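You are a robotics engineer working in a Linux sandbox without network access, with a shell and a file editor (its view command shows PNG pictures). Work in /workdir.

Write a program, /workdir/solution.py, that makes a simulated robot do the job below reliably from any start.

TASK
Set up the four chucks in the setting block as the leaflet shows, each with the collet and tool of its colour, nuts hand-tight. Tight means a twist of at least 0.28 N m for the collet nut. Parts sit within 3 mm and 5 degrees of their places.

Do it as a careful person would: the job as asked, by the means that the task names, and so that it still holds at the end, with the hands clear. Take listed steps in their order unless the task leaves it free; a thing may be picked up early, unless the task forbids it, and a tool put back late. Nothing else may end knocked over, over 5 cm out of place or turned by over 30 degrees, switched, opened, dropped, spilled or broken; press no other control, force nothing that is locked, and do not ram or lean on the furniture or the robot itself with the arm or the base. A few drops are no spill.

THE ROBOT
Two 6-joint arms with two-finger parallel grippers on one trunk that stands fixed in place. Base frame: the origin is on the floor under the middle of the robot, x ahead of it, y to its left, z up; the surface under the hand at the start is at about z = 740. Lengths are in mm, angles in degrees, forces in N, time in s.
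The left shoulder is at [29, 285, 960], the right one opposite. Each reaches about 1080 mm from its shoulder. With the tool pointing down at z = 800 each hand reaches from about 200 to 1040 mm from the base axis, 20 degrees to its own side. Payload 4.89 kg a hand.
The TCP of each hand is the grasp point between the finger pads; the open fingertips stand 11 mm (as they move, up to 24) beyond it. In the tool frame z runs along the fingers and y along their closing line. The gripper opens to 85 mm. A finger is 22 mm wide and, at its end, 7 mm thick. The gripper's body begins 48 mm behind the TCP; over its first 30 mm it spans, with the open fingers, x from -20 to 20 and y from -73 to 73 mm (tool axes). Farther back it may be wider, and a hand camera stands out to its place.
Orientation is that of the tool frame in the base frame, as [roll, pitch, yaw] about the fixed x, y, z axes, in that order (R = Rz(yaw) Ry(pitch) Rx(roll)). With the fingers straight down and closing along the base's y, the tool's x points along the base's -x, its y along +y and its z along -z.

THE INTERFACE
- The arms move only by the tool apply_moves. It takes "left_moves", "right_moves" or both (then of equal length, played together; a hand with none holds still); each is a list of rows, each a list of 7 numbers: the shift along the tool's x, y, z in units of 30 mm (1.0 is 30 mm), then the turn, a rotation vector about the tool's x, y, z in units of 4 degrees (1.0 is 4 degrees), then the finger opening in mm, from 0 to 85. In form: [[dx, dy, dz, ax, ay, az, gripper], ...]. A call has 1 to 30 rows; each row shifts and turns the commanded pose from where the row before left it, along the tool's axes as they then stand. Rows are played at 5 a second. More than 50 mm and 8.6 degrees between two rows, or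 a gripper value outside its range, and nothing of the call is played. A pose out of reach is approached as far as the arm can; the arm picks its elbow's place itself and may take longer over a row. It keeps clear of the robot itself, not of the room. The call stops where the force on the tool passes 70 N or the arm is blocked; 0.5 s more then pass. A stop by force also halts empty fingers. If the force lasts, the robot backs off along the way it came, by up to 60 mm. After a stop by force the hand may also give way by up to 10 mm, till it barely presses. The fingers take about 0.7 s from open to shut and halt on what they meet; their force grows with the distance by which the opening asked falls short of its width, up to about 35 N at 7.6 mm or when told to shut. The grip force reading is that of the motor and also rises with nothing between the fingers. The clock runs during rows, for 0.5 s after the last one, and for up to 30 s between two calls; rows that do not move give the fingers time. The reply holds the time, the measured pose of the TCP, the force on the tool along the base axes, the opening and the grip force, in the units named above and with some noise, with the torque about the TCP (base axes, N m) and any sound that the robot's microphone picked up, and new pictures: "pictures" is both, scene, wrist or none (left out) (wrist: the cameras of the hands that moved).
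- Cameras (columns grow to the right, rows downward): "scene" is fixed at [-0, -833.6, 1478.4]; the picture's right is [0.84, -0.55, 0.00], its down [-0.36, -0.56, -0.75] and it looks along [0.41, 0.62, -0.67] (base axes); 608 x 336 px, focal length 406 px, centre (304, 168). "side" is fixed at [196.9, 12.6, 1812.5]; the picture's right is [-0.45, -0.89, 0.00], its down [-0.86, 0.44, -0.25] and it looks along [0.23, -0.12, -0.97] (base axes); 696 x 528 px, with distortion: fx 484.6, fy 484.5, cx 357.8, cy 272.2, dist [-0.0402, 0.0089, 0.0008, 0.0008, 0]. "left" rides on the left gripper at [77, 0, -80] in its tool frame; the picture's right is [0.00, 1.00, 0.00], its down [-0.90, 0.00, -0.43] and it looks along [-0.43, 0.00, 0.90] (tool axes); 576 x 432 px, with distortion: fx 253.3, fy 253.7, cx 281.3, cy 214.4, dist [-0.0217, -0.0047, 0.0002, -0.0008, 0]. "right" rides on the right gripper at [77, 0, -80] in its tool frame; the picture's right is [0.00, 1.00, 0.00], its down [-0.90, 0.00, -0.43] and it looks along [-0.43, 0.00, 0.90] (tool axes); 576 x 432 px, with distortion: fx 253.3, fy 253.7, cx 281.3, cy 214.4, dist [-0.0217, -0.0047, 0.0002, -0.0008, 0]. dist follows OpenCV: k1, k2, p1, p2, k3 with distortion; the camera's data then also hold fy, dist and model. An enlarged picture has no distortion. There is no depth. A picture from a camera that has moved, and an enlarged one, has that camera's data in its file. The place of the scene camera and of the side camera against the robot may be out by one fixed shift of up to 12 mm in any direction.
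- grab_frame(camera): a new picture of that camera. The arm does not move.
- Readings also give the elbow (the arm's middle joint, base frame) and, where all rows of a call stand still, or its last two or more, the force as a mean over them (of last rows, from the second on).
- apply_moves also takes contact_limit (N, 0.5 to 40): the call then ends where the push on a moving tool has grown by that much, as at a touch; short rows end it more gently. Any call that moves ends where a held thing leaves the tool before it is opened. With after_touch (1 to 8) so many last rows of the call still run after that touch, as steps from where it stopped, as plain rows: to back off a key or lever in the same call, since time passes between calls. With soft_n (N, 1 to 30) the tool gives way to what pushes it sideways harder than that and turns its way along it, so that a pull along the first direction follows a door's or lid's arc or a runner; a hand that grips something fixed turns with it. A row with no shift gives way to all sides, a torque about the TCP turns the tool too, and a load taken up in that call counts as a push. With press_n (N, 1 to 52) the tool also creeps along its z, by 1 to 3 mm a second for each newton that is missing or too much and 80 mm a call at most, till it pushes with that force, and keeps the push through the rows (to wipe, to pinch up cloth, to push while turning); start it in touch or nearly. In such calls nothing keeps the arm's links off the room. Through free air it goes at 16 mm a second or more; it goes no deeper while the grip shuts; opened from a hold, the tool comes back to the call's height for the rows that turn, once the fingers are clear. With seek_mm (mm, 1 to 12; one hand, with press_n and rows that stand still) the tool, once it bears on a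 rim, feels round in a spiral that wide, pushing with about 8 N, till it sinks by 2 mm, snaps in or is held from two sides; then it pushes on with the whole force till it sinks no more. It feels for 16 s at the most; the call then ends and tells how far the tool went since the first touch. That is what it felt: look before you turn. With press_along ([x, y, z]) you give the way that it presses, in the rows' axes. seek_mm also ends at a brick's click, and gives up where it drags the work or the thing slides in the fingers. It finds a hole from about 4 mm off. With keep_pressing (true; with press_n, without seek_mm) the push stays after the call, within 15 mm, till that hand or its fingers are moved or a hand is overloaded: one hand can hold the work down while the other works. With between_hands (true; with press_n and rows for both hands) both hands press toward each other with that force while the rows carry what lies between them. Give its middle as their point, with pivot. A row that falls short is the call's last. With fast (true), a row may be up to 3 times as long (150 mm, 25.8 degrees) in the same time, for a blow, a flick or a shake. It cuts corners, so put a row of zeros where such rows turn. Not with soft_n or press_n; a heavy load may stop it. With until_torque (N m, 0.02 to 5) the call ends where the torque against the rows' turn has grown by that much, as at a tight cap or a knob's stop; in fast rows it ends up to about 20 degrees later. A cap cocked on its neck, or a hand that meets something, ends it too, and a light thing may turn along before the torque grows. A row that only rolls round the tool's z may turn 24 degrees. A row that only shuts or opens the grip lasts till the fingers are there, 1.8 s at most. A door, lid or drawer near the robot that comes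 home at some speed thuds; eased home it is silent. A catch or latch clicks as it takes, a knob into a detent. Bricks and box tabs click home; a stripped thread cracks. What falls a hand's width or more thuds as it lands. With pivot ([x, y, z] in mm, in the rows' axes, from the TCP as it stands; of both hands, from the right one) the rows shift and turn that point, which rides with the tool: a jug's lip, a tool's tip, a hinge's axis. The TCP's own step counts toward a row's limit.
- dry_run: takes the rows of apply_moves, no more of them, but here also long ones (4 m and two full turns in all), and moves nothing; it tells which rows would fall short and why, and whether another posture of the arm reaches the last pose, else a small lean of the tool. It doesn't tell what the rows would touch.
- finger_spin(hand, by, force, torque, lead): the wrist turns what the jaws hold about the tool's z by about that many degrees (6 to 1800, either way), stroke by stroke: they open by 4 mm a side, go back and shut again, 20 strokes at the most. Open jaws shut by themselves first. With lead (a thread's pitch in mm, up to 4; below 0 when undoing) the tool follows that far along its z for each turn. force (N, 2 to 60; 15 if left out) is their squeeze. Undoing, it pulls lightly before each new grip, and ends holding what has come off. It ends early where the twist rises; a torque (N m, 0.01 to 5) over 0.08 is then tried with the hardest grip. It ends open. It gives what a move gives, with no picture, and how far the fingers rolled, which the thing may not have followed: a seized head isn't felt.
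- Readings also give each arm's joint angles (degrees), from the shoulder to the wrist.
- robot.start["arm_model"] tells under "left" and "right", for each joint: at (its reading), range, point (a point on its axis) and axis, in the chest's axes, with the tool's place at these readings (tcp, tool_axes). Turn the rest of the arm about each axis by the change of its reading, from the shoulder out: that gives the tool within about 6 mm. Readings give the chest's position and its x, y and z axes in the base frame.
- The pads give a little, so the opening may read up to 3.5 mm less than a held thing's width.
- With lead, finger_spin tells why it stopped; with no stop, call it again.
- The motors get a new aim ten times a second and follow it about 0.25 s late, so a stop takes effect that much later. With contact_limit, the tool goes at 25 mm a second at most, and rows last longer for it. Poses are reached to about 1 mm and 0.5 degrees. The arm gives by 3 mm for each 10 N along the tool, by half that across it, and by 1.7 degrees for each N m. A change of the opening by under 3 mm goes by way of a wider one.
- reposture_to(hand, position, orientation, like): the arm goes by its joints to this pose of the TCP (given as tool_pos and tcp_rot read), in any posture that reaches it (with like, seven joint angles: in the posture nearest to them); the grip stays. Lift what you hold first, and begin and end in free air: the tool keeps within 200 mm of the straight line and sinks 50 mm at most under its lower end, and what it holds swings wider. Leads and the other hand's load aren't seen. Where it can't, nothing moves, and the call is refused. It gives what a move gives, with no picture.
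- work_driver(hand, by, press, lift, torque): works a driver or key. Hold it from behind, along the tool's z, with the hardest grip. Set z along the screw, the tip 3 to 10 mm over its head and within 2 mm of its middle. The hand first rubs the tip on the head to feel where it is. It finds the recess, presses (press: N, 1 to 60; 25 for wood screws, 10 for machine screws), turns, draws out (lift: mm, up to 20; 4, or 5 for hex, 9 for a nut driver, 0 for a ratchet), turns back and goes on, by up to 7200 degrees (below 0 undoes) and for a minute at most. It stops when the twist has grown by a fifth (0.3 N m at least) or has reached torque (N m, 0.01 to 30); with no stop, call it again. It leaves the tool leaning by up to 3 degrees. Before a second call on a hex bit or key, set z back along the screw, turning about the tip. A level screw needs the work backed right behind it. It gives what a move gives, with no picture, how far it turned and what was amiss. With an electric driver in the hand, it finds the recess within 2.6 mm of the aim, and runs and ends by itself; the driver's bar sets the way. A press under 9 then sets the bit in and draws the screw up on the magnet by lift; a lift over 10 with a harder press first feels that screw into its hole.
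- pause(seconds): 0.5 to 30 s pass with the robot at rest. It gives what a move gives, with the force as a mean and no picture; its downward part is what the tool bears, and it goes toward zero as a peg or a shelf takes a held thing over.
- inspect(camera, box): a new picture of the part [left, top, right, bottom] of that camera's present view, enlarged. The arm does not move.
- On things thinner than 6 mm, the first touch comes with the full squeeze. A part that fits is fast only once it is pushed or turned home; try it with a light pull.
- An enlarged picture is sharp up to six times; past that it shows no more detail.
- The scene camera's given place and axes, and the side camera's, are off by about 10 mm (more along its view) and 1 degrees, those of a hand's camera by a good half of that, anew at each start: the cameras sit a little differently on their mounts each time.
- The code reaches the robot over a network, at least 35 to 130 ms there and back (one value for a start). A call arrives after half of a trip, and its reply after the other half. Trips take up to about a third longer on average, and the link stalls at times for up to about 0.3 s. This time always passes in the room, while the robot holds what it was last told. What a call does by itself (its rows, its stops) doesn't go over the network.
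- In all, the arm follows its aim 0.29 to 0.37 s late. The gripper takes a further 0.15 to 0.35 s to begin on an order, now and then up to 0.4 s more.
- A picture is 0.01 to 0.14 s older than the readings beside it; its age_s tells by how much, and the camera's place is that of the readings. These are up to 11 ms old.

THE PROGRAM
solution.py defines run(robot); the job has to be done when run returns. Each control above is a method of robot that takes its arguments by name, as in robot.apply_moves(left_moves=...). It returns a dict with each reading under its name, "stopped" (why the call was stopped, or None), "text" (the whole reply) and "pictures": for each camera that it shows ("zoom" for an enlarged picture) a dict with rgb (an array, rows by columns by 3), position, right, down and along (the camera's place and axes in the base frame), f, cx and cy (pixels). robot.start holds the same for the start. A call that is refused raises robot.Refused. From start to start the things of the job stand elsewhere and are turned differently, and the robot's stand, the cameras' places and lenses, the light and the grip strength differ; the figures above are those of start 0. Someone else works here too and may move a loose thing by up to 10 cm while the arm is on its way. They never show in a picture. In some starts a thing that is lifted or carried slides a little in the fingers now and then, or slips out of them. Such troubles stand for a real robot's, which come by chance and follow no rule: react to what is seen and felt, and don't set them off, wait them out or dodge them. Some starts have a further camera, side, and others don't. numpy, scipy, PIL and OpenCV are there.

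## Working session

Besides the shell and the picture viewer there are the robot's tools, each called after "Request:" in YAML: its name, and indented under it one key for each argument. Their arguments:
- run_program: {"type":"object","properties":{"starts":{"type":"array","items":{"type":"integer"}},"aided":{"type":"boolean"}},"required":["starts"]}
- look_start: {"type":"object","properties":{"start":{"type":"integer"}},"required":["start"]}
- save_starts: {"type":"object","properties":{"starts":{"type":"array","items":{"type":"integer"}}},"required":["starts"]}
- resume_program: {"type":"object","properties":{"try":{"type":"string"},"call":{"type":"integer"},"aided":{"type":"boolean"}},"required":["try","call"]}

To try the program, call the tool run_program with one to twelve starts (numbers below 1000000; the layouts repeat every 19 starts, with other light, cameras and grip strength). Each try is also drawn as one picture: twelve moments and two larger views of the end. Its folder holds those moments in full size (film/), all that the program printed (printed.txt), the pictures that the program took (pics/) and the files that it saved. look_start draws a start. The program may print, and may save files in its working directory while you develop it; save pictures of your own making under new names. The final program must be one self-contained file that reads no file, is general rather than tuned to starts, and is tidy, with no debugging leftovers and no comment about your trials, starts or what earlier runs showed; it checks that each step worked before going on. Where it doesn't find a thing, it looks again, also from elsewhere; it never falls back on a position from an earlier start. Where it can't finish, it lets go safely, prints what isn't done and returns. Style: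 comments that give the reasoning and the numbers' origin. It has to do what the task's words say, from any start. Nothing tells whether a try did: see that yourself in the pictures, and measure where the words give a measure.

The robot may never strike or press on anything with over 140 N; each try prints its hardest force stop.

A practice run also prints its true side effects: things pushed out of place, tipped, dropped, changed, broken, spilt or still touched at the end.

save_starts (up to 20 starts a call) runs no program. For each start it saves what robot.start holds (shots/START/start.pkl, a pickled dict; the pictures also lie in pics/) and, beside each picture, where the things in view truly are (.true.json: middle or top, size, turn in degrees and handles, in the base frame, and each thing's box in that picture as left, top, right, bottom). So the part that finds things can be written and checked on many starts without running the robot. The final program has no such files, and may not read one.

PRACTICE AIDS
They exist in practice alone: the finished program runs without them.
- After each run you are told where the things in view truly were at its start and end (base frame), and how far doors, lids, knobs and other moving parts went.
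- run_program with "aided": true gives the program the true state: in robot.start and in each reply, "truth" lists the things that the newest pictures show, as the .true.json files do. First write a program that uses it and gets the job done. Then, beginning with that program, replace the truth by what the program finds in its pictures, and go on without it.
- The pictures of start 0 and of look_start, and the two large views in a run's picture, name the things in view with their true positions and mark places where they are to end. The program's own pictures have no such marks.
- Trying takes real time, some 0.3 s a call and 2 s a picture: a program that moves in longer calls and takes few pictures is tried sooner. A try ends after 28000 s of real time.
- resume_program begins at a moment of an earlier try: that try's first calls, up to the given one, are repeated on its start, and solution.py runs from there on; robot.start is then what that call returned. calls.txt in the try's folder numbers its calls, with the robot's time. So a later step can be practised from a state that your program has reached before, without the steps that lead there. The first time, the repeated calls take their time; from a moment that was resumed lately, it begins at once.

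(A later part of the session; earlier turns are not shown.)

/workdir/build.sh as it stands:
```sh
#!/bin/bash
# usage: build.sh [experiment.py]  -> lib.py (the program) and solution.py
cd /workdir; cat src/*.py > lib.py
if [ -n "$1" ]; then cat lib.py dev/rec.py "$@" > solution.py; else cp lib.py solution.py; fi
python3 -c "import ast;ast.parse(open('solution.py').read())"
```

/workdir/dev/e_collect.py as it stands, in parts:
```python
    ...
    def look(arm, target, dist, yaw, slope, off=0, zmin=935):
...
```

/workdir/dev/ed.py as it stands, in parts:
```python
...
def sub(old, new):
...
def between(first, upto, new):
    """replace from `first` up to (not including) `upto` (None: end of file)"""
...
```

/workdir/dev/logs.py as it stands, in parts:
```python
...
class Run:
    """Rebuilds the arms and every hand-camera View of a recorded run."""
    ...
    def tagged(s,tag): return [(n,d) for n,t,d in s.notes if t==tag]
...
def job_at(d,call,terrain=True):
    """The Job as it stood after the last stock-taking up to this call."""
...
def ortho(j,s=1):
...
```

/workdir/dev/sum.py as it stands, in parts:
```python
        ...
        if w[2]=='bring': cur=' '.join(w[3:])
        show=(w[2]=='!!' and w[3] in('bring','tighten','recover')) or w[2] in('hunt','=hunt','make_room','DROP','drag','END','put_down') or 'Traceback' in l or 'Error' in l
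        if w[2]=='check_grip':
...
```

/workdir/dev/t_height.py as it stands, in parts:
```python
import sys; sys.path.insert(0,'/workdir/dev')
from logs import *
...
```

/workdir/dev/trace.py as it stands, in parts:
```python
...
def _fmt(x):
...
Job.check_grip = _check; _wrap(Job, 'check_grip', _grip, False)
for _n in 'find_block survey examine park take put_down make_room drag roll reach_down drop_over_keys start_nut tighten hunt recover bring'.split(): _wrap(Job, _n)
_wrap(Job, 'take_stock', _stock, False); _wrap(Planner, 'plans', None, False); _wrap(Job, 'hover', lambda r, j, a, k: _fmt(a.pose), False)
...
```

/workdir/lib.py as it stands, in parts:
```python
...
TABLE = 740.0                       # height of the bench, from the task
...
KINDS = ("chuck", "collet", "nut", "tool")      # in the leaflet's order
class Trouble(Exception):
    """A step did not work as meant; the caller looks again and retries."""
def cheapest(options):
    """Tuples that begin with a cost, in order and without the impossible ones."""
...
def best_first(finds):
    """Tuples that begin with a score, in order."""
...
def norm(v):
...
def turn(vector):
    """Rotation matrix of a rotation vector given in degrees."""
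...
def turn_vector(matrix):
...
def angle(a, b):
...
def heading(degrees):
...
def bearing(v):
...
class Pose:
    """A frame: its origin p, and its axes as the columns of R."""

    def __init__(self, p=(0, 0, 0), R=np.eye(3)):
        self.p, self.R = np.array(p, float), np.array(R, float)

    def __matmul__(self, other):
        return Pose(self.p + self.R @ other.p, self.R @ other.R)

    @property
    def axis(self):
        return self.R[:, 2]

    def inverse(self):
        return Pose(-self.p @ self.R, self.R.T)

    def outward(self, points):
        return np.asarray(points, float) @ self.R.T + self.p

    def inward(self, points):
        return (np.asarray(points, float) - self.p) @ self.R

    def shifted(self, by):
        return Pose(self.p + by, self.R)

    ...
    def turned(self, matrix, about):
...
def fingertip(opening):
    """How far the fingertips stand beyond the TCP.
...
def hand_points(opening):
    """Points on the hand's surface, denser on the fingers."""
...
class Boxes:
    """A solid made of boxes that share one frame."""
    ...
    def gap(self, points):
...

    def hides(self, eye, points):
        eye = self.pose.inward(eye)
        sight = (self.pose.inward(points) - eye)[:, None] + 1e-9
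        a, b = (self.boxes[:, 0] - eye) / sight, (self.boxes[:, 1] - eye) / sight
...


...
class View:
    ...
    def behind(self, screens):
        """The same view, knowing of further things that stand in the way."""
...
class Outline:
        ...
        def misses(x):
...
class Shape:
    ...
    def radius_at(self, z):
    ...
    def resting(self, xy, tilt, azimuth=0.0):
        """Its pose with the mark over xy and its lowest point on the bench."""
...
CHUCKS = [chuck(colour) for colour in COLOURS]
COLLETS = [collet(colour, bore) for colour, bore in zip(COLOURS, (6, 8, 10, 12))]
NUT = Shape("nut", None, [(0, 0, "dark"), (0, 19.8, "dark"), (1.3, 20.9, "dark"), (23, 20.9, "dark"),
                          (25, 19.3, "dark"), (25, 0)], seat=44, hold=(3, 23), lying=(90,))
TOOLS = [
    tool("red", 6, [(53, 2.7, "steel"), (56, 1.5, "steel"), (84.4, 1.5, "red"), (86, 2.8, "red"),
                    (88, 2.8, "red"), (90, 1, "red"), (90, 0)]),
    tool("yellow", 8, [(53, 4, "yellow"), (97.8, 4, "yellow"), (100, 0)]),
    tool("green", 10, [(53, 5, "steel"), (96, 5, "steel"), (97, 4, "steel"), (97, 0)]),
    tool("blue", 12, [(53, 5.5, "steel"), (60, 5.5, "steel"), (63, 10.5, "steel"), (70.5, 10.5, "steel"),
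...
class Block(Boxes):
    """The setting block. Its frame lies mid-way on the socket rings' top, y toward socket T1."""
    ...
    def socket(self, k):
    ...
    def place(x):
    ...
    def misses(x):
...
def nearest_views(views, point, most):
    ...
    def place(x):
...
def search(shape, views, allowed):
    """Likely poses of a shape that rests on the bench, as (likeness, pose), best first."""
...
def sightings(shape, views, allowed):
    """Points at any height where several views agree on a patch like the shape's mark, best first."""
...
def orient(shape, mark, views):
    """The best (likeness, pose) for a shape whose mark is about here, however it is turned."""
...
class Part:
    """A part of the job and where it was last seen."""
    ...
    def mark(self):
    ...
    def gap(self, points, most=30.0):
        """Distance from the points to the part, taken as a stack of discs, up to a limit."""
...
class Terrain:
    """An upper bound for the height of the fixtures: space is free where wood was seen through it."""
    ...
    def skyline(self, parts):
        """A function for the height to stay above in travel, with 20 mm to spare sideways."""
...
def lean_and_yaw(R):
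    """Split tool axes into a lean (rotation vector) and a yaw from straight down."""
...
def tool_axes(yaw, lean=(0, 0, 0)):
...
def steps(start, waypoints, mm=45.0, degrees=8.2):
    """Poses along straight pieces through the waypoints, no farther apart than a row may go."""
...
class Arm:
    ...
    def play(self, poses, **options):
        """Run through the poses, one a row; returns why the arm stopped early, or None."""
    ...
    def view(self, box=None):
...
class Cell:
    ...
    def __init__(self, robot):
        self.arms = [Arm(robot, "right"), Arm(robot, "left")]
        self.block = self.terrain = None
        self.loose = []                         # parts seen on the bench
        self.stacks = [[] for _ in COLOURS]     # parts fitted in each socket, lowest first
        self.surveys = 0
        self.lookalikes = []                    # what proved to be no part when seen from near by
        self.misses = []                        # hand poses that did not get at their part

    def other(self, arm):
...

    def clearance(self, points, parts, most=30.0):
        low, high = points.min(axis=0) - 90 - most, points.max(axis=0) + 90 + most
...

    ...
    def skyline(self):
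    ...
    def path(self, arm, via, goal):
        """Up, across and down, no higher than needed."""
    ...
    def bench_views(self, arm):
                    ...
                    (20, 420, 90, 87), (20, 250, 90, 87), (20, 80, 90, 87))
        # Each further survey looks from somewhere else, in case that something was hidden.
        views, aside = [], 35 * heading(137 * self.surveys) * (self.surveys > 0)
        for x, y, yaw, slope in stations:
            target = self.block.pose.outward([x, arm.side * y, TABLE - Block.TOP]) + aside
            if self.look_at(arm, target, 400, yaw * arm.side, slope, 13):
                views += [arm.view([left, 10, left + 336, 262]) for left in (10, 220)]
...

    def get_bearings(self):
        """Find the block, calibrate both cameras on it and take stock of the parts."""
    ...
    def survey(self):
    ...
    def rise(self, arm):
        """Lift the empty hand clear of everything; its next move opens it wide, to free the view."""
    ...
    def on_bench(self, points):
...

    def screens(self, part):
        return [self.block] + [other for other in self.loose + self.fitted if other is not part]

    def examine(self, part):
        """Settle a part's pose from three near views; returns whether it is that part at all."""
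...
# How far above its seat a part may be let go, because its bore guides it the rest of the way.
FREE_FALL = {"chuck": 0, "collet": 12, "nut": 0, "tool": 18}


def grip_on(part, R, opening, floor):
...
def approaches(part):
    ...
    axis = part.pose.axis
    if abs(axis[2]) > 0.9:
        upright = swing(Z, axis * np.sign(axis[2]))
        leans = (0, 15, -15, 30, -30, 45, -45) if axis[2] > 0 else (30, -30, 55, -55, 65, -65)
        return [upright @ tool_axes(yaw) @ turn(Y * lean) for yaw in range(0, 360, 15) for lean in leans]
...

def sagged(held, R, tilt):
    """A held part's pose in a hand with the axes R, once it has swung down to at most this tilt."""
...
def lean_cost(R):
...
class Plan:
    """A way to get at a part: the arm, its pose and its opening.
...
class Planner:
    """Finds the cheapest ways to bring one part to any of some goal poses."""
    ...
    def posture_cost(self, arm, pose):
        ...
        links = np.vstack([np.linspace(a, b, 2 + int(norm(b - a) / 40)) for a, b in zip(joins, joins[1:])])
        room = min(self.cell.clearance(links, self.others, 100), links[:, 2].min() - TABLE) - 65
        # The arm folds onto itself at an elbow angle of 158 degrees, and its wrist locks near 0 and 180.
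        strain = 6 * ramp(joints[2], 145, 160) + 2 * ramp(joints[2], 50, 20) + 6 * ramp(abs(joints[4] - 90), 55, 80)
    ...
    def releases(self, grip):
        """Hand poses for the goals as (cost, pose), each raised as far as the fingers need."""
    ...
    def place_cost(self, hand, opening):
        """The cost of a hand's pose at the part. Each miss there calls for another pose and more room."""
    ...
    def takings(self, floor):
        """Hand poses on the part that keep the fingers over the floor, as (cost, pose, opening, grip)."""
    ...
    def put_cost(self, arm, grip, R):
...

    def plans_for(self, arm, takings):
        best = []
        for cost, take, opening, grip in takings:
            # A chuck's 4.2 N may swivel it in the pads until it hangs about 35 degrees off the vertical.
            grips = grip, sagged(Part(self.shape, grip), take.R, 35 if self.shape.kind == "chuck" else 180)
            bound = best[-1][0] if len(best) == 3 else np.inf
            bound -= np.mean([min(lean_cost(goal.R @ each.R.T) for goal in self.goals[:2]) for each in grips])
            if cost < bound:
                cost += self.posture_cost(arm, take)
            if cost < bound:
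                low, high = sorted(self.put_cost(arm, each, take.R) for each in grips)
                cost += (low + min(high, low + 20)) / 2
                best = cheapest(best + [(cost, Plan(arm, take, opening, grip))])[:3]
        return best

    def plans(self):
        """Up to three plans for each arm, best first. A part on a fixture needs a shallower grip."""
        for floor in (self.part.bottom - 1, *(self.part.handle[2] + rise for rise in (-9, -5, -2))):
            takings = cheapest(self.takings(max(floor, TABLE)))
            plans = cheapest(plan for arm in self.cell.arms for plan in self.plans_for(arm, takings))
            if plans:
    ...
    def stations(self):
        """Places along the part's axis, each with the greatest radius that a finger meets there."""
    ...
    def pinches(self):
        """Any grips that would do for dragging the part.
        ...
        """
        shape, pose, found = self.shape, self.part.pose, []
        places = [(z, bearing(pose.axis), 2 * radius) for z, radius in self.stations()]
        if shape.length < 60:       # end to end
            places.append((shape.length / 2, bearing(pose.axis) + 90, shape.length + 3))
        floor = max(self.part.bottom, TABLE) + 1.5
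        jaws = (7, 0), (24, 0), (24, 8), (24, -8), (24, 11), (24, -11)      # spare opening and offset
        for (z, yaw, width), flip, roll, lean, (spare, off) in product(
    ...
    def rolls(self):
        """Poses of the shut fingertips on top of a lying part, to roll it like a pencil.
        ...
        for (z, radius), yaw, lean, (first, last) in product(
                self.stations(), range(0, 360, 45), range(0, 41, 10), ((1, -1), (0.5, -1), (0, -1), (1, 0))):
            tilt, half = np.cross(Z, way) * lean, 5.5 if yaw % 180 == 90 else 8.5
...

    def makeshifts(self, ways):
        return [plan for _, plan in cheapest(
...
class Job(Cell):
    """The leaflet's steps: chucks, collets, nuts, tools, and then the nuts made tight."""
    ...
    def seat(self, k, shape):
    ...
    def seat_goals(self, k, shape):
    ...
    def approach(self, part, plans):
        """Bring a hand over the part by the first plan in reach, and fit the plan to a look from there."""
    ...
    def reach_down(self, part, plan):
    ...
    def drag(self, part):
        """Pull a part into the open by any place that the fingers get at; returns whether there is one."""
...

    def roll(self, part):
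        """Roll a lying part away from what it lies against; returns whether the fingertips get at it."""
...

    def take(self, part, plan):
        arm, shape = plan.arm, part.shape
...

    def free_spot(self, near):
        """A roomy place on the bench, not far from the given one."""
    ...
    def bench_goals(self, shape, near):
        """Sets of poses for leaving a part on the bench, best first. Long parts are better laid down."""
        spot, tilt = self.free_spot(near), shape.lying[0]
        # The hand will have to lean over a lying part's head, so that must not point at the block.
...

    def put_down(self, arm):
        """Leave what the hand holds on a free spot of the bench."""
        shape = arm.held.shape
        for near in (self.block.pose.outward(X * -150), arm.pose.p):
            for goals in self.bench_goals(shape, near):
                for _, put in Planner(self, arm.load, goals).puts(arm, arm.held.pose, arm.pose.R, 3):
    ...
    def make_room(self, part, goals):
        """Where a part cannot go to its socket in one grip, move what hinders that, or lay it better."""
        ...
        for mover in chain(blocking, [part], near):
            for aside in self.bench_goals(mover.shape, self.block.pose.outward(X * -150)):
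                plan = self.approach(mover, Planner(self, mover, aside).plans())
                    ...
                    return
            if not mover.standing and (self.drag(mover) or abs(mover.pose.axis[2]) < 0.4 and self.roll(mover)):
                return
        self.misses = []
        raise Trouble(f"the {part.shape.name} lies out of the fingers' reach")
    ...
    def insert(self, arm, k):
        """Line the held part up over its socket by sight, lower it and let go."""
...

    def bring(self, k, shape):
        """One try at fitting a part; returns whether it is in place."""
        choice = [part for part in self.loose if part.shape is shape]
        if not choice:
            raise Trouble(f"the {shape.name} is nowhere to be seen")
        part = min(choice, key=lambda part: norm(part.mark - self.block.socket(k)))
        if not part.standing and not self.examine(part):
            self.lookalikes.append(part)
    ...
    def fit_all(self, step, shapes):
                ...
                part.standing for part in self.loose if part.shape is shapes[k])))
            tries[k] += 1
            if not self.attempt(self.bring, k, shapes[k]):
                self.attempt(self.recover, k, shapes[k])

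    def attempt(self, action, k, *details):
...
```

```bash
cd /workdir && cat > /tmp/e.py <<'E'
import sys; sys.path.insert(0,'/workdir/dev')
from ed import *
# ---- search
sub('''        self.surveys = 0
''','''        self.surveys = 0
        self.missing = []                       # shapes that the last survey did not find
''')
sub('''        # Each further survey looks from somewhere else, in case that something was hidden.
        views, aside = [], 35 * heading(137 * self.surveys) * (self.surveys > 0)
        for x, y, yaw, slope in stations:
            target = self.block.pose.outward([x, arm.side * y, TABLE - Block.TOP]) + aside
''','''        if self.missing:        # an upended collet shows its colour only from the side
            stations += (-170, 100, 45, 52), (-170, 350, 45, 52), (-170, 380, -45, 52), (-170, 130, -45, 52)
        views = []
        for x, y, yaw, slope in stations:
            target = self.block.pose.outward([x, arm.side * y, TABLE - Block.TOP]) + 35 * self.elsewhere
''')
sub('''    def clearance(self, points''','''    @property
    def elsewhere(self):
        """A direction that changes with each survey, so that a retry is no mere repeat."""
        return heading(137 * self.surveys) * (self.surveys > 0)

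    def clearance(self, points''')
between('''        self.loose = []
        around = [view''','''    def screens(self''','''        former, self.loose = self.loose, []
        around = [view.behind(self.fitted + [self.block]) for view in views]
        # Parts on the bench score 0.45 and more, nuts 0.7.
        finds = best_first((score - 0.2 * (shape is NUT), Part(shape, pose)) for shape in dict.fromkeys(wanted)
                           for score, pose in search(shape, around, self.on_bench))
        for score, part in finds:
            if (score > 0.42 and part.shape in wanted and not self.doubts(part)
                    and not any(part.lies_in(thing) for thing in self.screens(part))):
                wanted.remove(part.shape)
                self.loose.append(part)
        self.terrain, self.missing = Terrain(self.block, views, self.loose + self.fitted), []
        # Weak finds and the places where the parts were last are worth a closer look.
        hints = finds + [(0.45, part) for part in former]
        for shape in wanted:
            if self.hunt(shape, views, [hint for hint in hints if hint[1].shape is shape]):
                self.terrain = Terrain(self.block, views, self.loose + self.fitted)
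            else:
                self.missing.append(shape)

    def doubts(self, part):
        """How often a near look has not borne out such a part at this place."""
        return sum(other.shape is part.shape and part.lies_in(other) for other in self.lookalikes)

    def hunt(self, shape, views, hints):
        """Look for a part that was not plain to see: it may lean, or lie on, in or behind something."""
        views = [view.behind(self.loose + self.fitted) for view in views]
        # Whatever shows on something taller than the racks is a picture in a leaflet.
        sky = self.terrain.skyline([])
        marks = sightings(shape, views, lambda points: self.on_bench(points) & (sky(points) < TABLE + 150)
                          & (self.block.gap(points) > 2))[:4 if shape.colour else 10]
        marks += [self.block.socket(k) + Z * (shape.seat + shape.mark_height + 5)
                  for k, stack in enumerate(self.stacks) if len(stack) == KINDS.index(shape.kind)]
        finds = [orient(shape, mark, near) for mark in marks if (near := nearest_views(views, mark, 3))]
        finds = [(score, Part(shape, pose)) for score, pose in finds] + hints
        taken, tried = self.loose + [self.block], []
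        for _, guess in best_first((score - 0.15 * self.doubts(part), part) for score, part in finds if score > 0.25):
            if len(tried) < 4 and not any(guess.lies_in(thing) for thing in taken + tried):
                part = copy(guess)
                if self.examine(part) and not any(part.lies_in(thing) for thing in taken):
                    self.loose.append(part)
                    return True
                tried.append(guess)
                self.lookalikes.append(guess)
        return False

''')
sub('''    def hides(self, eye, points):
        eye, points = self.pose.inward(eye), self.pose.inward(points)
''','''    def lies_in(self, thing):
        return thing.gap(self.mark[None])[0] < 2

    def hides(self, eye, points):
        eye, points = self.pose.inward(eye), self.pose.inward(points)
''')
# ---- planner
sub('''FREE_FALL = {"chuck": 0, "collet": 12, "nut": 0, "tool": 18}
''','''FREE_FALL = {"chuck": 0, "collet": 12, "nut": 0, "tool": 18}
TRUNK = Boxes(Pose(), [((-150, -420, 0), (150, 420, 930))])     # what the robot keeps its arms off
''')
sub('''        room = min(self.cell.clearance(links, self.others, 100), links[:, 2].min() - TABLE) - 65
''','''        room = min(self.cell.clearance(links, self.others, 100), *TRUNK.gap(links), *links[:, 2] - TABLE) - 65
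''')
between('''    def plans_for(self''','''    def plans(self''','''    def plans_for(self, arm, takings):
        """The arm's three best plans. They differ, so that what rules out one may spare the next."""
        best = []
        for cost, take, opening, grip in takings:
            # A chuck's 4.2 N may swivel it in the pads until it hangs about 35 degrees off the vertical.
            grips = grip, sagged(Part(self.shape, grip), take.R, 35 if self.shape.kind == "chuck" else 180)
            alike = [option for option in best if norm(turn_vector(option[1].take.R.T @ take.R)) < 25]
            bound = min((rival for rival, _ in alike + best[2:]), default=np.inf)
            least = np.mean([min(lean_cost(goal.R @ each.R.T) for goal in self.goals[:2]) for each in grips])
            if cost + least < bound:
                cost += self.posture_cost(arm, take)
            if cost + least < bound:
                low, high = sorted(self.put_cost(arm, each, take.R) for each in grips)
                cost += (low + min(high, low + 20)) / 2
                if cost < bound:
                    best = [option for option in best if option not in alike]
                    best = cheapest(best + [(cost, Plan(arm, take, opening, grip))])[:3]
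        return best

''')
sub('''        shape, pose, found = self.shape, self.part.pose, []
        places = [(z, bearing(pose.axis), 2 * radius) for z, radius in self.stations()]
        if shape.length < 60:       # end to end
''','''        shape, pose, found = self.shape, self.part.pose, []
        places = [(z, bearing(pose.axis), 2 * radius) for z, radius in self.stations()]
        if self.part.on_end:
            places = [(shape.length / 2, yaw, 2 * shape.radius) for yaw in range(0, 180, 20)]
        elif shape.length < 60:     # end to end
''')
sub('''    @property
    def surface(self):
        return self.pose.outward(self.shape.surface)
''','''    @property
    def on_end(self):
        return abs(self.pose.axis[2]) > 0.9

    @property
    def surface(self):
        return self.pose.outward(self.shape.surface)
''')
sub('''    if abs(axis[2]) > 0.9:
        upright''','''    if part.on_end:
        upright''')
sub('''range(0, 41, 10), ((1, -1)''','''(0, 8, 15, 22), ((1, -1)''')
sub('''    def makeshifts(self''','''    def slides(self):
        """Poses of the shut fingertips on top of a part, to slide it like a coin; a lying one lengthwise."""
        pose, top, found = self.part.pose, self.part.surface[:, 2].max(), []
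        if self.part.on_end:
            spots, yaws, ways = [np.r_[self.part.mark[:2], top]], range(0, 360, 30), np.arange(0, 360, 15)
        else:
            spots = [pose.outward(Z * z) + Z * self.shape.radius_at(z) for z, _ in self.stations()]
            yaws, ways = (bearing(pose.axis) + np.arange(0, 360, step) for step in (90, 180))
        ways = [40 * way for way in heading(ways)]
        blocked = [-sum(self.cell.terrain.gap(self.part.surface + way * share).clip(0, 6).mean()
                        for share in (0.5, 1, 2)) for way in ways]
        for spot, yaw, roll, lean in product(spots, yaws, range(-45, 46, 15), range(-45, 46, 15)):
            R = tool_axes(yaw) @ turn(X * roll) @ turn(Y * lean)
            lowest = np.r_[-np.sign(R[2, :2].round(2)) * (11, 7.5), fingertip(1)]
            found.append((self.place_cost(Pose(spot - R @ lowest, R), 1) + bool(roll * lean), Pose(spot - R @ lowest, R)))
        for (cost, hand), (way, toll) in product(cheapest(found)[:20], zip(ways, blocked)):
            yield cost + self.place_cost(hand.shifted(way), 1) + 2 * toll, hand, 1, [way]

    def makeshifts(self''')
# ---- job
between('''    def roll(self, part):''','''    def take(self''','''    def rub(self, part, ways):
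        """Move a part by the fingertips' friction, in one of these ways; returns whether any fits."""
        planner = Planner(self, part, [])
        plan = self.approach(part, planner.makeshifts(ways(planner)))
        if plan:
            arm = plan.arm
            self.reach_down(part, plan)
            self.misses.pop()
            end = arm.aim.shifted(plan.shifts[0])
            arm.play([arm.aim] * 3 + steps(arm.aim, [end], mm=2.5) + [end] * 3, press_n=4)
        return bool(plan)

''')
sub('''            if not mover.standing and (self.drag(mover) or abs(mover.pose.axis[2]) < 0.4 and self.roll(mover)):
                return
''','''            # What stands in a rack can only be lifted.
            racked = mover.standing and (mover.shape.length > 60 or mover.bottom > TABLE + 2)
            if not racked and (self.drag(mover) or abs(mover.pose.axis[2]) < 0.4 and self.rub(mover, Planner.rolls)
                               or self.rub(mover, Planner.slides)):
                return
''')
sub('''        for near in (self.block.pose.outward(X * -150), arm.pose.p):
''','''        for near in (self.open_bench, arm.pose.p):
''')
sub('''self.bench_goals(mover.shape, self.block.pose.outward(X * -150))''','''self.bench_goals(mover.shape, self.open_bench)''')
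sub('''    def free_spot(self''','''    @property
    def open_bench(self):
        """The bench in front of the block, where both arms reach."""
        return self.block.pose.outward(X * -150) + 90 * self.elsewhere

    def free_spot(self''')
sub('''    def bring(self, k, shape):
        """One try at fitting a part; returns whether it is in place."""
        choice = [part for part in self.loose if part.shape is shape]
        if not choice:
            raise Trouble(f"the {shape.name} is nowhere to be seen")
        part = min(choice, key=lambda part: norm(part.mark - self.block.socket(k)))
''','''    def bring(self, k, shape, rank):
        """One try at fitting the nearest such part, or a farther one; returns whether it is in place."""
        choice = cheapest((norm(part.mark - self.block.socket(k)), part) for part in self.loose if part.shape is shape)
        if not choice:
            raise Trouble(f"the {shape.name} is nowhere to be seen")
        _, part = choice[rank % len(choice)]
''')
sub('''            tries[k] += 1
            if not self.attempt(self.bring, k, shapes[k]):
                self.attempt(self.recover, k, shapes[k])
''','''            if not self.attempt(self.bring, k, shapes[k], tries[k] // 2):
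                self.attempt(self.recover, k, shapes[k])
            tries[k] += 1
''')
E
python3 /tmp/e.py; sed -i 's/make_room drag roll/make_room drag rub/' dev/trace.py; sed -i "s/'drag','END'/'drag','rub','END'/" dev/sum.py; ./build.sh
cat > /tmp/a.py <<'E'
import sys;sys.path.insert(0,'dev')
from logs import *
from lib import *
import time
f=lambda x:'l%.0f@%.0f y%.0f'%(angle(x.axis,-Z),bearing(-x.axis),lean_and_yaw(x.R)[1])
for d,c,xy in (('019_start256',1620,(574,-200)),('019_start250',1500,(423,-68)),('019_start258',1504,(485,-100)),('019_start251',1329,(406,-256))):
    r,j=job_at(d,c); p=min(j.loose,key=lambda q:norm(q.mark[:2]-xy)); print(d,p.shape.name,p.pose.p,p.pose.axis, sorted({round(q.bottom) for q in j.loose if q.shape.kind=='collet'}))
    if '258' in d: p.pose=Pose([482.4,-161.5,745.7],turn(Z*92)@turn(Y*86.5))
    P=Planner(j,p,j.bench_goals(p.shape,j.open_bench)[1])
    for name,g in (('plans',P.plans),('pinch',lambda:P.makeshifts(P.pinches())),('roll',lambda:P.makeshifts(P.rolls())),('slide',lambda:P.makeshifts(P.slides()))):
        t=time.time();ps=g()
        print('  ',name,'%.0fs'%(time.time()-t),len(ps),*[(q.arm.name,f(q.take),q.opening,'g%.1f'%j.clearance(q.take.outward(hand_points(q.opening)),P.others),q.shifts and q.shifts[-1].round()) for q in ps[:3]])
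E
python3 /tmp/a.py
```

```text
019_start256 green tool [ 574.31 -250.1   747.13] [-0.02  1.    0.02] []
   plans 1s 0
   pinch 1s 0
   roll 2s 0
   slide 1s 6 ('right', 'l41@-130 y100', 1, 'g2.7', array([  1., -40.,   0.])) ('right', 'l52@-115 y-76', 1, 'g3.2', array([  1., -40.,   0.])) ('right', 'l52@-115 y104', 1, 'g3.2', array([  1., -40.,   0.]))
019_start250 nut [423.27 -68.66 739.46] [0. 0. 1.] []
   plans 2s 0
   pinch 4s 6 ('right', 'l21@-161 y-1', 66, 'g6.2', array([-92., -92.,   1.])) ('left', 'l21@-161 y-1', 66, 'g6.2', array([-92., -92.,   1.])) ('right', 'l21@-161 y-1', 66, 'g3.2', array([-69., -40.,   1.]))
   roll 1s 6 ('left', 'l15@141 y-84', 1, 'g6.4', array([-26.,  21.,  -4.])) ('right', 'l15@141 y96', 1, 'g6.4', array([-26.,  21.,  -4.])) ('left', 'l15@141 y-84', 1, 'g6.4', array([-26.,  21.,  -4.]))
   slide 1s 6 ('right', 'l33@-122 y-56', 1, 'g6.7', array([-40.,   0.,   0.])) ('right', 'l33@-122 y-56', 1, 'g6.7', array([-39., -10.,   0.])) ('right', 'l33@-122 y-56', 1, 'g6.7', array([-35., -20.,   0.]))
019_start258 blue tool [ 487.03 -160.27  744.42] [-0.12  0.99  0.09] []
   plans 1s 0
   pinch 1s 0
   roll 2s 6 ('right', 'l22@-178 y2', 1, 'g5.3', array([-25.,  -1.,  -5.])) ('right', 'l22@-178 y2', 1, 'g9.2', array([-16.,  -1.,  -3.])) ('right', 'l15@-178 y2', 1, 'g7.6', array([-17.,  -1.,  -2.]))
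   slide 2s 6 ('right', 'l47@-157 y98', 1, 'g4.0', array([-1., 40.,  0.])) ('left', 'l47@-157 y-82', 1, 'g4.0', array([-1., 40.,  0.])) ('left', 'l47@161 y-94', 1, 'g4.0', array([-1., 40.,  0.]))
019_start251 blue collet [ 418.9  -259.73  773.13] [ 0. -0. -1.] [739]
   plans 2s 0
   pinch 6s 6 ('right', 'l0@-180 y20', 50, 'g28.0', array([-23., -39.,   1.])) ('right', 'l7@-70 y20', 50, 'g28.9', array([-45.,   0.,   1.])) ('right', 'l0@-180 y40', 50, 'g26.4', array([-45.,   0.,   1.]))
   roll 1s 6 ('right', 'l0@-180 y62', 1, 'g29.8', array([16., 30.,  0.])) ('right', 'l0@-180 y62', 1, 'g25.7', array([16., 30.,  0.])) ('right', 'l0@-180 y-73', 1, 'g30.0', array([16., 30.,  0.]))
   slide 2s 6 ('right', 'l0@-180 y0', 1, 'g30.0', array([-35.,  20.,   0.])) ('right', 'l0@-180 y0', 1, 'g30.0', array([-39.,  10.,   0.])) ('right', 'l0@-180 y0', 1, 'g30.0', array([-40.,   0.,   0.]))
```

```bash
cd /workdir && cat > /tmp/a.py <<'E'
import sys;sys.path.insert(0,'dev')
from logs import *
from lib import *
import time
f=lambda x:'l%.0f@%.0f y%.0f'%(angle(x.axis,-Z),bearing(-x.axis),lean_and_yaw(x.R)[1])
r,j=job_at('019_start251',1329); p=[q for q in j.loose if q.shape.name=='blue collet'][0]
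print(j.block.pose.p,[(q.shape.name,q.mark.round()) for q in j.loose])
goals=j.bench_goals(p.shape,j.open_bench)[1]; print(goals[0].p)
P=Planner(j,p,goals)
T=cheapest(P.takings(TABLE)); print(len(T))
for c,take,o,grip in T[::max(1,len(T)//30)]:
    a=j.arms[0]
    print('%.1f'%c,f(take),o,grip.p.round(),'post %.1f'%P.posture_cost(a,take),'rel',[round(c,1) for c,_ in P.releases(grip)][:14],'put %.1f'%P.put_cost(a,grip,take.R))
cv2.imwrite('v/p.png',ortho(j,1))
E
python3 /tmp/a.py | sed 's/np.float64//g' | cut -c1-260
```

```text
[ 529.96 -170.12  811.97] [('nut', array([ 296., -208.,  752.])), ('nut', array([339., -98., 753.])), ('nut', array([424., -95., 752.])), ('nut', array([ 368., -175.,  753.])), ('red tool', array([ 439., -508.,  790.])), ('green tool', array([ 440., -382.,  78
[300.35 -31.06 750.12]
32
1.6 l30@-135 y-135 40 [ 6.  0. -3.] post inf rel [] put inf
1.6 l30@-150 y-150 40 [ 6.  0. -3.] post inf rel [] put inf
1.6 l30@-165 y-165 40 [ 6.  0. -3.] post inf rel [] put inf
1.6 l30@-120 y-120 40 [ 6.  0. -3.] post 6.0 rel [] put inf
1.6 l30@180 y-180 40 [ 6.  0. -3.] post inf rel [] put inf
1.7 l30@165 y165 40 [ 6.  0. -3.] post inf rel [] put inf
1.8 l30@-165 y15 40 [-6.  0. -3.] post inf rel [inf, inf, inf, inf, inf, inf, inf] put inf
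1.9 l30@-105 y-105 40 [ 6.  0. -3.] post 3.8 rel [] put inf
2.5 l30@150 y150 40 [ 6.  0. -3.] post 7.8 rel [] put inf
2.6 l30@-135 y-135 33 [ 6.  0. -3.] post inf rel [] put inf
2.6 l30@-150 y-150 33 [ 6.  0. -3.] post inf rel [] put inf
2.6 l30@-165 y-165 33 [ 6.  0. -3.] post inf rel [] put inf
2.6 l30@-120 y-120 33 [ 6.  0. -3.] post 6.0 rel [] put inf
2.6 l30@180 y-180 33 [ 6.  0. -3.] post inf rel [] put inf
2.7 l30@165 y165 33 [ 6.  0. -3.] post inf rel [] put inf
2.8 l30@-165 y15 33 [-6.  0. -3.] post inf rel [inf, inf, inf, inf, inf, inf, inf] put inf
2.9 l30@-90 y-90 40 [ 6.  0. -3.] post 1.5 rel [] put inf
2.9 l30@-105 y-105 33 [ 6.  0. -3.] post 3.8 rel [] put inf
3.5 l30@180 y0 40 [-6.  0. -3.] post inf rel [inf, inf, inf, inf, inf, inf, inf] put inf
3.5 l30@150 y150 33 [ 6.  0. -3.] post 7.8 rel [] put inf
3.5 l30@-150 y30 40 [-6.  0. -3.] post inf rel [inf, inf, inf, inf, inf, inf, inf] put inf
3.9 l30@-90 y-90 33 [ 6.  0. -3.] post 1.5 rel [] put inf
4.5 l30@180 y0 33 [-6.  0. -3.] post inf rel [inf, inf, inf, inf, inf, inf, inf] put inf
4.5 l30@-150 y30 33 [-6.  0. -3.] post inf rel [inf, inf, inf, inf, inf, inf, inf] put inf
7.6 l55@180 y-180 40 [14.  0.  6.] post inf rel [(6.5), inf, inf, inf, inf, inf, inf] put inf
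8.1 l30@150 y-30 40 [-6.  0. -3.] post 7.2 rel [inf, inf, inf, inf, inf, inf, inf] put inf
8.1 l30@165 y-15 40 [-6.  0. -3.] post inf rel [inf, inf, inf, inf, inf, inf, inf] put inf
8.4 l55@165 y165 40 [14.  0.  6.] post inf rel [(6.5), inf, inf, inf, inf, inf, inf] put inf
8.6 l55@180 y-180 33 [14.  0.  6.] post inf rel [(6.5), inf, inf, inf, inf, inf, inf] put inf
9.1 l30@150 y-30 33 [-6.  0. -3.] post 7.2 rel [inf, inf, inf, inf, inf, inf, inf] put inf
9.1 l30@165 y-15 33 [-6.  0. -3.] post inf rel [inf, inf, inf, inf, inf, inf, inf] put inf
9.4 l55@165 y165 33 [14.  0.  6.] post inf rel [(6.5), inf, inf, inf, inf, inf, inf] put inf
```

```bash
cd /workdir && cat > /tmp/e.py <<'E'
import sys; sys.path.insert(0,'/workdir/dev')
from ed import *
between('''        spot, tilt = self.free_spot(near), shape.lying[0]''','''    def put_down(self''','''        spot = self.free_spot(near)
        # An upended part that is set down 20 degrees past its balance sinks onto its side.
        balance = 180 - np.degrees(np.arctan2(shape.r[-3:].max(), shape.length / 2))
        # The hand will have to lean over a lying part's head, so that must not point at the block.
        lying, toppling = ([shape.resting(spot, side * tilt, yaw + 90 * side).shifted(Z)
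                            for yaw in range(0, 181, 30) for side in (1, -1)]
                           for tilt in (shape.lying[0], balance - 20))
        standing, upended = ([shape.resting(spot, tilt, yaw).shifted(Z) for yaw in range(0, 360, 30)]
                             for tilt in (0, 180))
        return [standing, lying, toppling, upended] if shape.length < 60 else [lying, standing]

''')
sub('''else (30, -30, 55, -55, 65, -65)''','''else (30, -30, 42, -42, 55, -55, 65, -65)''')
E
python3 /tmp/e.py; ./build.sh; cat > dev/t_cover.py <<'E'
"""Random resting poses of a part near fixtures: which way (if any) the program would get at it."""
import sys;sys.path.insert(0,'dev')
from logs import *
from lib import *
import time,collections
cv2.setNumThreads(1)
f=lambda x:'l%.0f@%.0f'%(angle(x.axis,-Z),bearing(-x.axis))
class Got(Exception): pass
def ap(j,part,plans):
    if plans:
        p=plans[0]; raise Got('%s%s'%('' if part is j.target else 'other-','regrip%.0f'%j.tilt if p.grip else 'drag' if p.opening>1 else 'slide' if abs(norm(p.shifts[0])-40)<.01 else 'roll'))
Job.approach=ap
_pi=Planner.__init__
def pi(s,cell,part,goals,**k):
    _pi(s,cell,part,goals,**k)
    if goals: cell.tilt=angle(goals[0].axis,Z)
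Planner.__init__=pi
rng=np.random.default_rng(int(sys.argv[1])); N=int(sys.argv[2])
for d in sys.argv[3:]:
    d=d[5:]; rr=Run('/workdir/runs/'+d); r,j=job_at(d,rr.tagged('state')[0][0]); L0=list(j.loose); b=j.block.pose
    for i in range(N):
        step=rng.integers(4); k=rng.integers(4); j.loose=list(L0); j.stacks=[[] for _ in range(4)]; home=None
        for s,shapes in enumerate((CHUCKS,COLLETS,[NUT]*4,TOOLS)):
            for kk in range(4):
                c=[p for p in j.loose if p.shape is shapes[kk]]
                if s<step or (s==step and (kk==k or rng.random()<.5)):
                    if c: j.loose.remove(c[0])
                    if (s,kk)==(step,k): sh=shapes[k]; home=c[0].mark if c else None
                    else: j.stacks[kk].append(Part(shapes[kk],j.seat(kk,shapes[kk]).shifted(-3*Z*(s==2))))
        if home is None: continue
        for _ in range(200):
            u=rng.random(); xy=home*(1-u)+j.block.socket(k)*u+rng.normal(0,35,3)
            tilt=rng.choice(list(sh.lying)*2+[0,180]*(sh.length<60)); az=rng.uniform(0,360)
            part=Part(sh,sh.resting(xy,tilt,az))
            ok=lambda p:j.clearance(p.surface+Z*4.5,j.loose)>.3 and p.surface[:,0].min()>j.terrain.front+10
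            if ok(part): break
        way=heading(az+rng.choice([90,-90]))*2
        for _ in range(rng.integers(40)):
            q=Part(sh,part.pose.shifted(way))
            if not ok(q):
                qs=[Part(sh,q.pose.turned(turn(Z*a),q.mark)) for a in (4,-4)]; qs=[q for q in qs if ok(q)]
                if not qs: break
                q=qs[0]
            part=q
        j.loose.append(part); j.target=part; j.misses=[]; j.surveys=1; t=time.time()
        m='direct'
        if not Planner(j,part,j.seat_goals(k,sh)).plans():
            try: j.make_room(part,j.seat_goals(k,sh))
            except Got as e: m=str(e)
            except Trouble as e: m='NONE'
        print(d[9:],i,sh.kind,m,sh.colour,k,'t%d@%.0f'%(tilt,bearing(part.pose.axis)),b.inward(part.mark)[:2].round(),'gap %.0f'%j.terrain.gap(part.surface).min(),'%.0fs'%(time.time()-t),flush=True)
E
(timeout 560 python3 dev/t_cover.py 1 12 runs/019_start24[7-9] runs/019_start25[0-2] > /tmp/c1.txt 2>&1 &) ; timeout 560 python3 dev/t_cover.py 2 12 runs/019_start25[3-8] > /tmp/c2.txt 2>&1; cat /tmp/c1.txt /tmp/c2.txt | awk '{print $3,$4}' | sort | uniq -c; grep -hv direct /tmp/c1.txt /tmp/c2.txt
```

```text
      4  
      2 line 33,
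      2 multiply sequence
      2 recent call
Traceback (most recent call last):
  File "/workdir/dev/t_cover.py", line 33, in <module>
    tilt=rng.choice(list(sh.lying)*2+[0,180]*(sh.length<60)); az=rng.uniform(0,360)
                                     ~~~~~~~^^~~~~~~~~~~~~~
TypeError: can't multiply sequence by non-int of type 'numpy.bool'
Traceback (most recent call last):
  File "/workdir/dev/t_cover.py", line 33, in <module>
    tilt=rng.choice(list(sh.lying)*2+[0,180]*(sh.length<60)); az=rng.uniform(0,360)
                                     ~~~~~~~^^~~~~~~~~~~~~~
TypeError: can't multiply sequence by non-int of type 'numpy.bool'
```

```bash
cd /workdir && sed -i 's/\[0,180\]\*(sh.length<60)/[0,180]*int(sh.length<60)/' dev/t_cover.py && (nohup sh -c "python3 dev/t_cover.py 1 14 runs/019_start24[7-9] runs/019_start25[0-8]" > /tmp/c1.txt 2>&1 &) ; sleep 5; cat > dev/e_slide.py <<'E'
# ---- development: sliding and toppling
def _find(j, shape, near=None):
    c = [p for p in j.loose if p.shape is shape]
    return min(c, key=lambda p: 0 if near is None else norm(p.mark - near))
def _move(j, part, tilt):
    spot = j.free_spot(j.open_bench)
    goals = [part.shape.resting(spot, s * tilt, yaw).shifted(Z) for yaw in range(0, 360, 30) for s in (1, -1)]
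    plan = j.approach(part, Planner(j, part, goals).plans()); j.take(part, plan)
    j.bench_goals = lambda *a: [goals]
    arm = plan.arm; held = arm.held; j.put_down(arm); del j.bench_goals
    p = Part(part.shape, arm.pose @ held.pose); j.loose.append(p); j.rise(arm); j.examine(p); return p
def _slide(j, part, lo, hi):
    m0 = part.mark
    ok = j.rub(part, lambda P: (w for w in _leaned(P, lo, hi)))
    for a in j.arms: j.rise(a)
    part.pose = part.pose.shifted(_way[0] * .8); e = j.examine(part)
    if not e: part.pose = part.pose.shifted(m0 - part.mark); e = j.examine(part)
    print('slide', part.shape.name, lo, hi, ok, e, 'asked', _way[0], 'went', part.mark - m0, _fmt(part))
_way = [0]; _rd = Job.reach_down
def _reach(j, part, plan):
    if plan.shifts: _way[0] = plan.shifts[0]; print(_fmt(plan))
    return _rd(j, part, plan)
Job.reach_down = _reach
def _leaned(P, lo, hi):
    pc = P.place_cost; P.place_cost = lambda h, o: pc(h, o) if lo <= angle(h.axis, -Z) <= hi else np.inf
    return P.slides()
def _work(j):
    j.get_bearings()
    nut = max((p for p in j.loose if p.shape is NUT and p.standing), key=lambda p: j.clearance(p.surface, j.screens(p)[1:], 80))
    _slide(j, nut, 25, 35)
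    t = _move(j, [p for p in j.loose if p.shape in TOOLS[1:3] and p.standing][-1], 90)
    _slide(j, t, 40, 50); _slide(j, t, 10, 20)
    c = _move(j, [p for p in j.loose if p.shape in COLLETS and p.standing][-1], 82)
    c = _move(j, c, 180); print(_fmt(c))
    j.loose.remove(c); j.survey(); print('missing', [s.name for s in j.missing])
    j.loose = []; j.missing = [c.shape]; j.survey(); print('missing', [s.name for s in j.missing])
    c = _find(j, c.shape); j.examine(c); print(_fmt(c))
    c = _move(j, c, 122.5); print(_fmt(c)); j.survey(); print(_fmt(_find(j, c.shape)))
Job.work = _work
E
cp lib.py /tmp/lib_keep.py; cat lib.py dev/rec.py dev/trace.py dev/e_slide.py > solution.py
```

```text
(no output)
```

Request:
run_program:
  starts: [0,4]

```text
start 0: the program ran to its end; ended at 189 s after 162 calls; force stops 0; side effects: none; picture: runs/020_start0/film.png
truly, at the start (base frame, mm): red-ringed chuck middle [418.0, 207.0, 797.0], turned -162.0 degrees; red collet middle [566.0, -613.0, 757.0], turned -141.0 degrees; red-collared touch stylus middle [490.0, -558.0, 788.0], turned -90.0 degrees; yellow-ringed chuck middle [336.0, -86.0, 797.0], turned 100.0 degrees; yellow collet middle [424.0, -606.0, 757.0], turned -65.0 degrees; yellow-collared twist drill middle [490.0, -516.0, 793.0], turned -90.0 degrees; green-ringed chuck middle [462.0, -82.0, 760.0], turned -89.0 degrees; green collet middle [321.0, -152.0, 751.0], turned -88.0 degrees; green-collared reamer middle [490.0, -432.0, 791.0], turned -90.0 degrees; blue-ringed chuck middle [379.0, -163.0, 760.0], turned -65.0 degrees; blue collet middle [337.0, -295.0, 757.0], turned -77.0 degrees; blue-collared countersink middle [499.0, -354.0, 780.0], turned 18.0 degrees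; collet nut middle [585.0, 151.0, 752.0], turned -78.0 degrees; collet nut middle [491.0, -272.0, 752.0], turned -174.0 degrees; collet nut middle [588.0, 29.0, 752.0], turned 103.0 degrees; collet nut middle [470.0, -206.0, 752.0], turned -82.0 degrees
truly, at the end (base frame, mm): red-ringed chuck middle [418.0, 207.0, 797.0], turned -162.0 degrees; red collet middle [566.0, -613.0, 757.0], turned -141.0 degrees; red-collared touch stylus middle [490.0, -558.0, 788.0], turned -90.0 degrees; yellow-ringed chuck middle [336.0, -86.0, 797.0], turned 100.0 degrees; yellow collet middle [424.0, -606.0, 757.0], turned -65.0 degrees; yellow-collared twist drill middle [384.0, -297.0, 747.0], turned -29.0 degrees; green-ringed chuck middle [462.0, -82.0, 760.0], turned -89.0 degrees; green collet middle [321.0, -152.0, 751.0], turned -88.0 degrees; green-collared reamer middle [490.0, -432.0, 791.0], turned -90.0 degrees; blue-ringed chuck middle [379.0, -163.0, 760.0], turned -65.0 degrees; blue collet middle [337.0, -295.0, 757.0], turned -77.0 degrees; blue-collared countersink middle [499.0, -354.0, 780.0], turned 18.0 degrees; collet nut middle [585.0, 151.0, 752.0], turned -78.0 degrees; collet nut middle [491.0, -272.0, 752.0], turned -174.0 degrees; collet nut middle [588.0, 29.0, 752.0], turned 103.0 degrees; collet nut middle [431.0, -217.0, 752.0], turned -82.0 degrees
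Plan(right [ 468.8 -199.6  789.8] l30@90 y-0 o1)
slide nut 25 35 True True asked [-38.6 -10.4   0. ] went [-38.3 -10.8  -0.5] <nut [ 430.5 -216.6  739.6] t0.4@-74>
Giving up: the yellow tool is no longer where it was
T1 (red): not done: chuck, collet, nut, tool, tightening
T2 (yellow): not done: chuck, collet, nut, tool, tightening
T3 (green): not done: chuck, collet, nut, tool, tightening
T4 (blue): not done: chuck, collet, nut, tool, tightening

start 4: the program crashed; ended at 323 s after 242 calls; force stops 0; side effects: none; picture: runs/020_start4/film.png
truly, at the start (base frame, mm): red-ringed chuck middle [562.0, 214.0, 797.0], turned 126.0 degrees; red collet middle [420.0, -327.0, 757.0], turned -12.0 degrees; red-collared touch stylus middle [440.0, -508.0, 788.0], turned -90.0 degrees; yellow-ringed chuck middle [295.0, 53.0, 797.0], turned 122.0 degrees; yellow collet middle [506.0, -425.0, 757.0], turned -13.0 degrees; yellow-collared twist drill middle [440.0, -466.0, 793.0], turned -90.0 degrees; green-ringed chuck middle [573.0, 51.0, 797.0], turned 67.0 degrees; green collet middle [273.0, -284.0, 757.0], turned 150.0 degrees; green-collared reamer middle [440.0, -382.0, 791.0], turned -90.0 degrees; blue-ringed chuck middle [345.0, -26.0, 760.0], turned 9.0 degrees; blue collet middle [452.0, -243.0, 757.0], turned -170.0 degrees; blue-collared countersink middle [443.0, -175.0, 780.0], turned 128.0 degrees; collet nut middle [339.0, -98.0, 752.0], turned 20.0 degrees; collet nut middle [375.0, -182.0, 752.0], turned 57.0 degrees; collet nut middle [296.0, -207.0, 752.0], turned -132.0 degrees; collet nut middle [425.0, -95.0, 752.0], turned -168.0 degrees
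truly, at the end (base frame, mm): red-ringed chuck middle [562.0, 214.0, 797.0], turned 126.0 degrees; red collet middle [420.0, -327.0, 757.0], turned -12.0 degrees; red-collared touch stylus middle [440.0, -508.0, 788.0], turned -90.0 degrees; yellow-ringed chuck middle [295.0, 53.0, 797.0], turned 122.0 degrees; yellow collet middle [506.0, -425.0, 757.0], turned -13.0 degrees; yellow-collared twist drill middle [315.0, 246.0, 747.0], turned -90.0 degrees; green-ringed chuck middle [573.0, 51.0, 797.0], turned 67.0 degrees; green collet middle [273.0, -284.0, 757.0], turned 150.0 degrees; green-collared reamer middle [440.0, -382.0, 791.0], turned -90.0 degrees; blue-ringed chuck middle [345.0, -26.0, 760.0], turned 9.0 degrees; blue collet middle [441.0, -12.0, 751.0], turned -24.0 degrees; blue-collared countersink middle [443.0, -175.0, 780.0], turned 128.0 degrees; collet nut middle [339.0, -98.0, 752.0], turned 20.0 degrees; collet nut middle [366.0, -219.0, 752.0], turned 57.0 degrees; collet nut middle [296.0, -207.0, 752.0], turned -132.0 degrees; collet nut middle [425.0, -95.0, 752.0], turned -168.0 degrees
Plan(right [ 374.1 -187.5  790. ] l30@-90 y0 o1)
slide nut 25 35 True True asked [-10.4 -38.6   0. ] went [ -7.6 -36.8  -0.6] <nut [ 366.2 -219.   739.8] t0.4@43>
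slide yellow tool 40 50 False True asked [-10.4 -38.6   0. ] went [ 0.2 -0.1 -0.3] <yellow tool [269.1 245.2 746.4] t90.1@0>
Plan(left [271.4 245.1 776.7] l15@0 y0 o1)
slide yellow tool 10 20 True True asked [-40.   -0.1   0. ] went [-3.7  0.2  0.3] <yellow tool [265.5 245.6 746.7] t90.1@-0>
Traceback (most recent call last):
  File "solution.py", line 2324, in run
    try: _run(_R[0])
         ~~~~^^^^^^^
  File "solution.py", line 2204, in run
    job.work()
    ~~~~~~~~^^
  File "solution.py", line 2361, in _work
    c = _move(j, c, 180); print(_fmt(c))
  File "solution.py", line 2335, in _move
    plan = j.approach(part, Planner(j, part, goals).plans()); j.take(part, plan)
                                                              ~~~~~~^^^^^^^^^^^^
  File "solution.py", line 2259, in g
    try: r = f(*a, **k)
             ~^^^^^^^^^
  File "solution.py", line 1842, in take
    arm, shape = plan.arm, part.shape
                 ^^^^^^^^
AttributeError: 'NoneType' object has no attribute 'arm'
```

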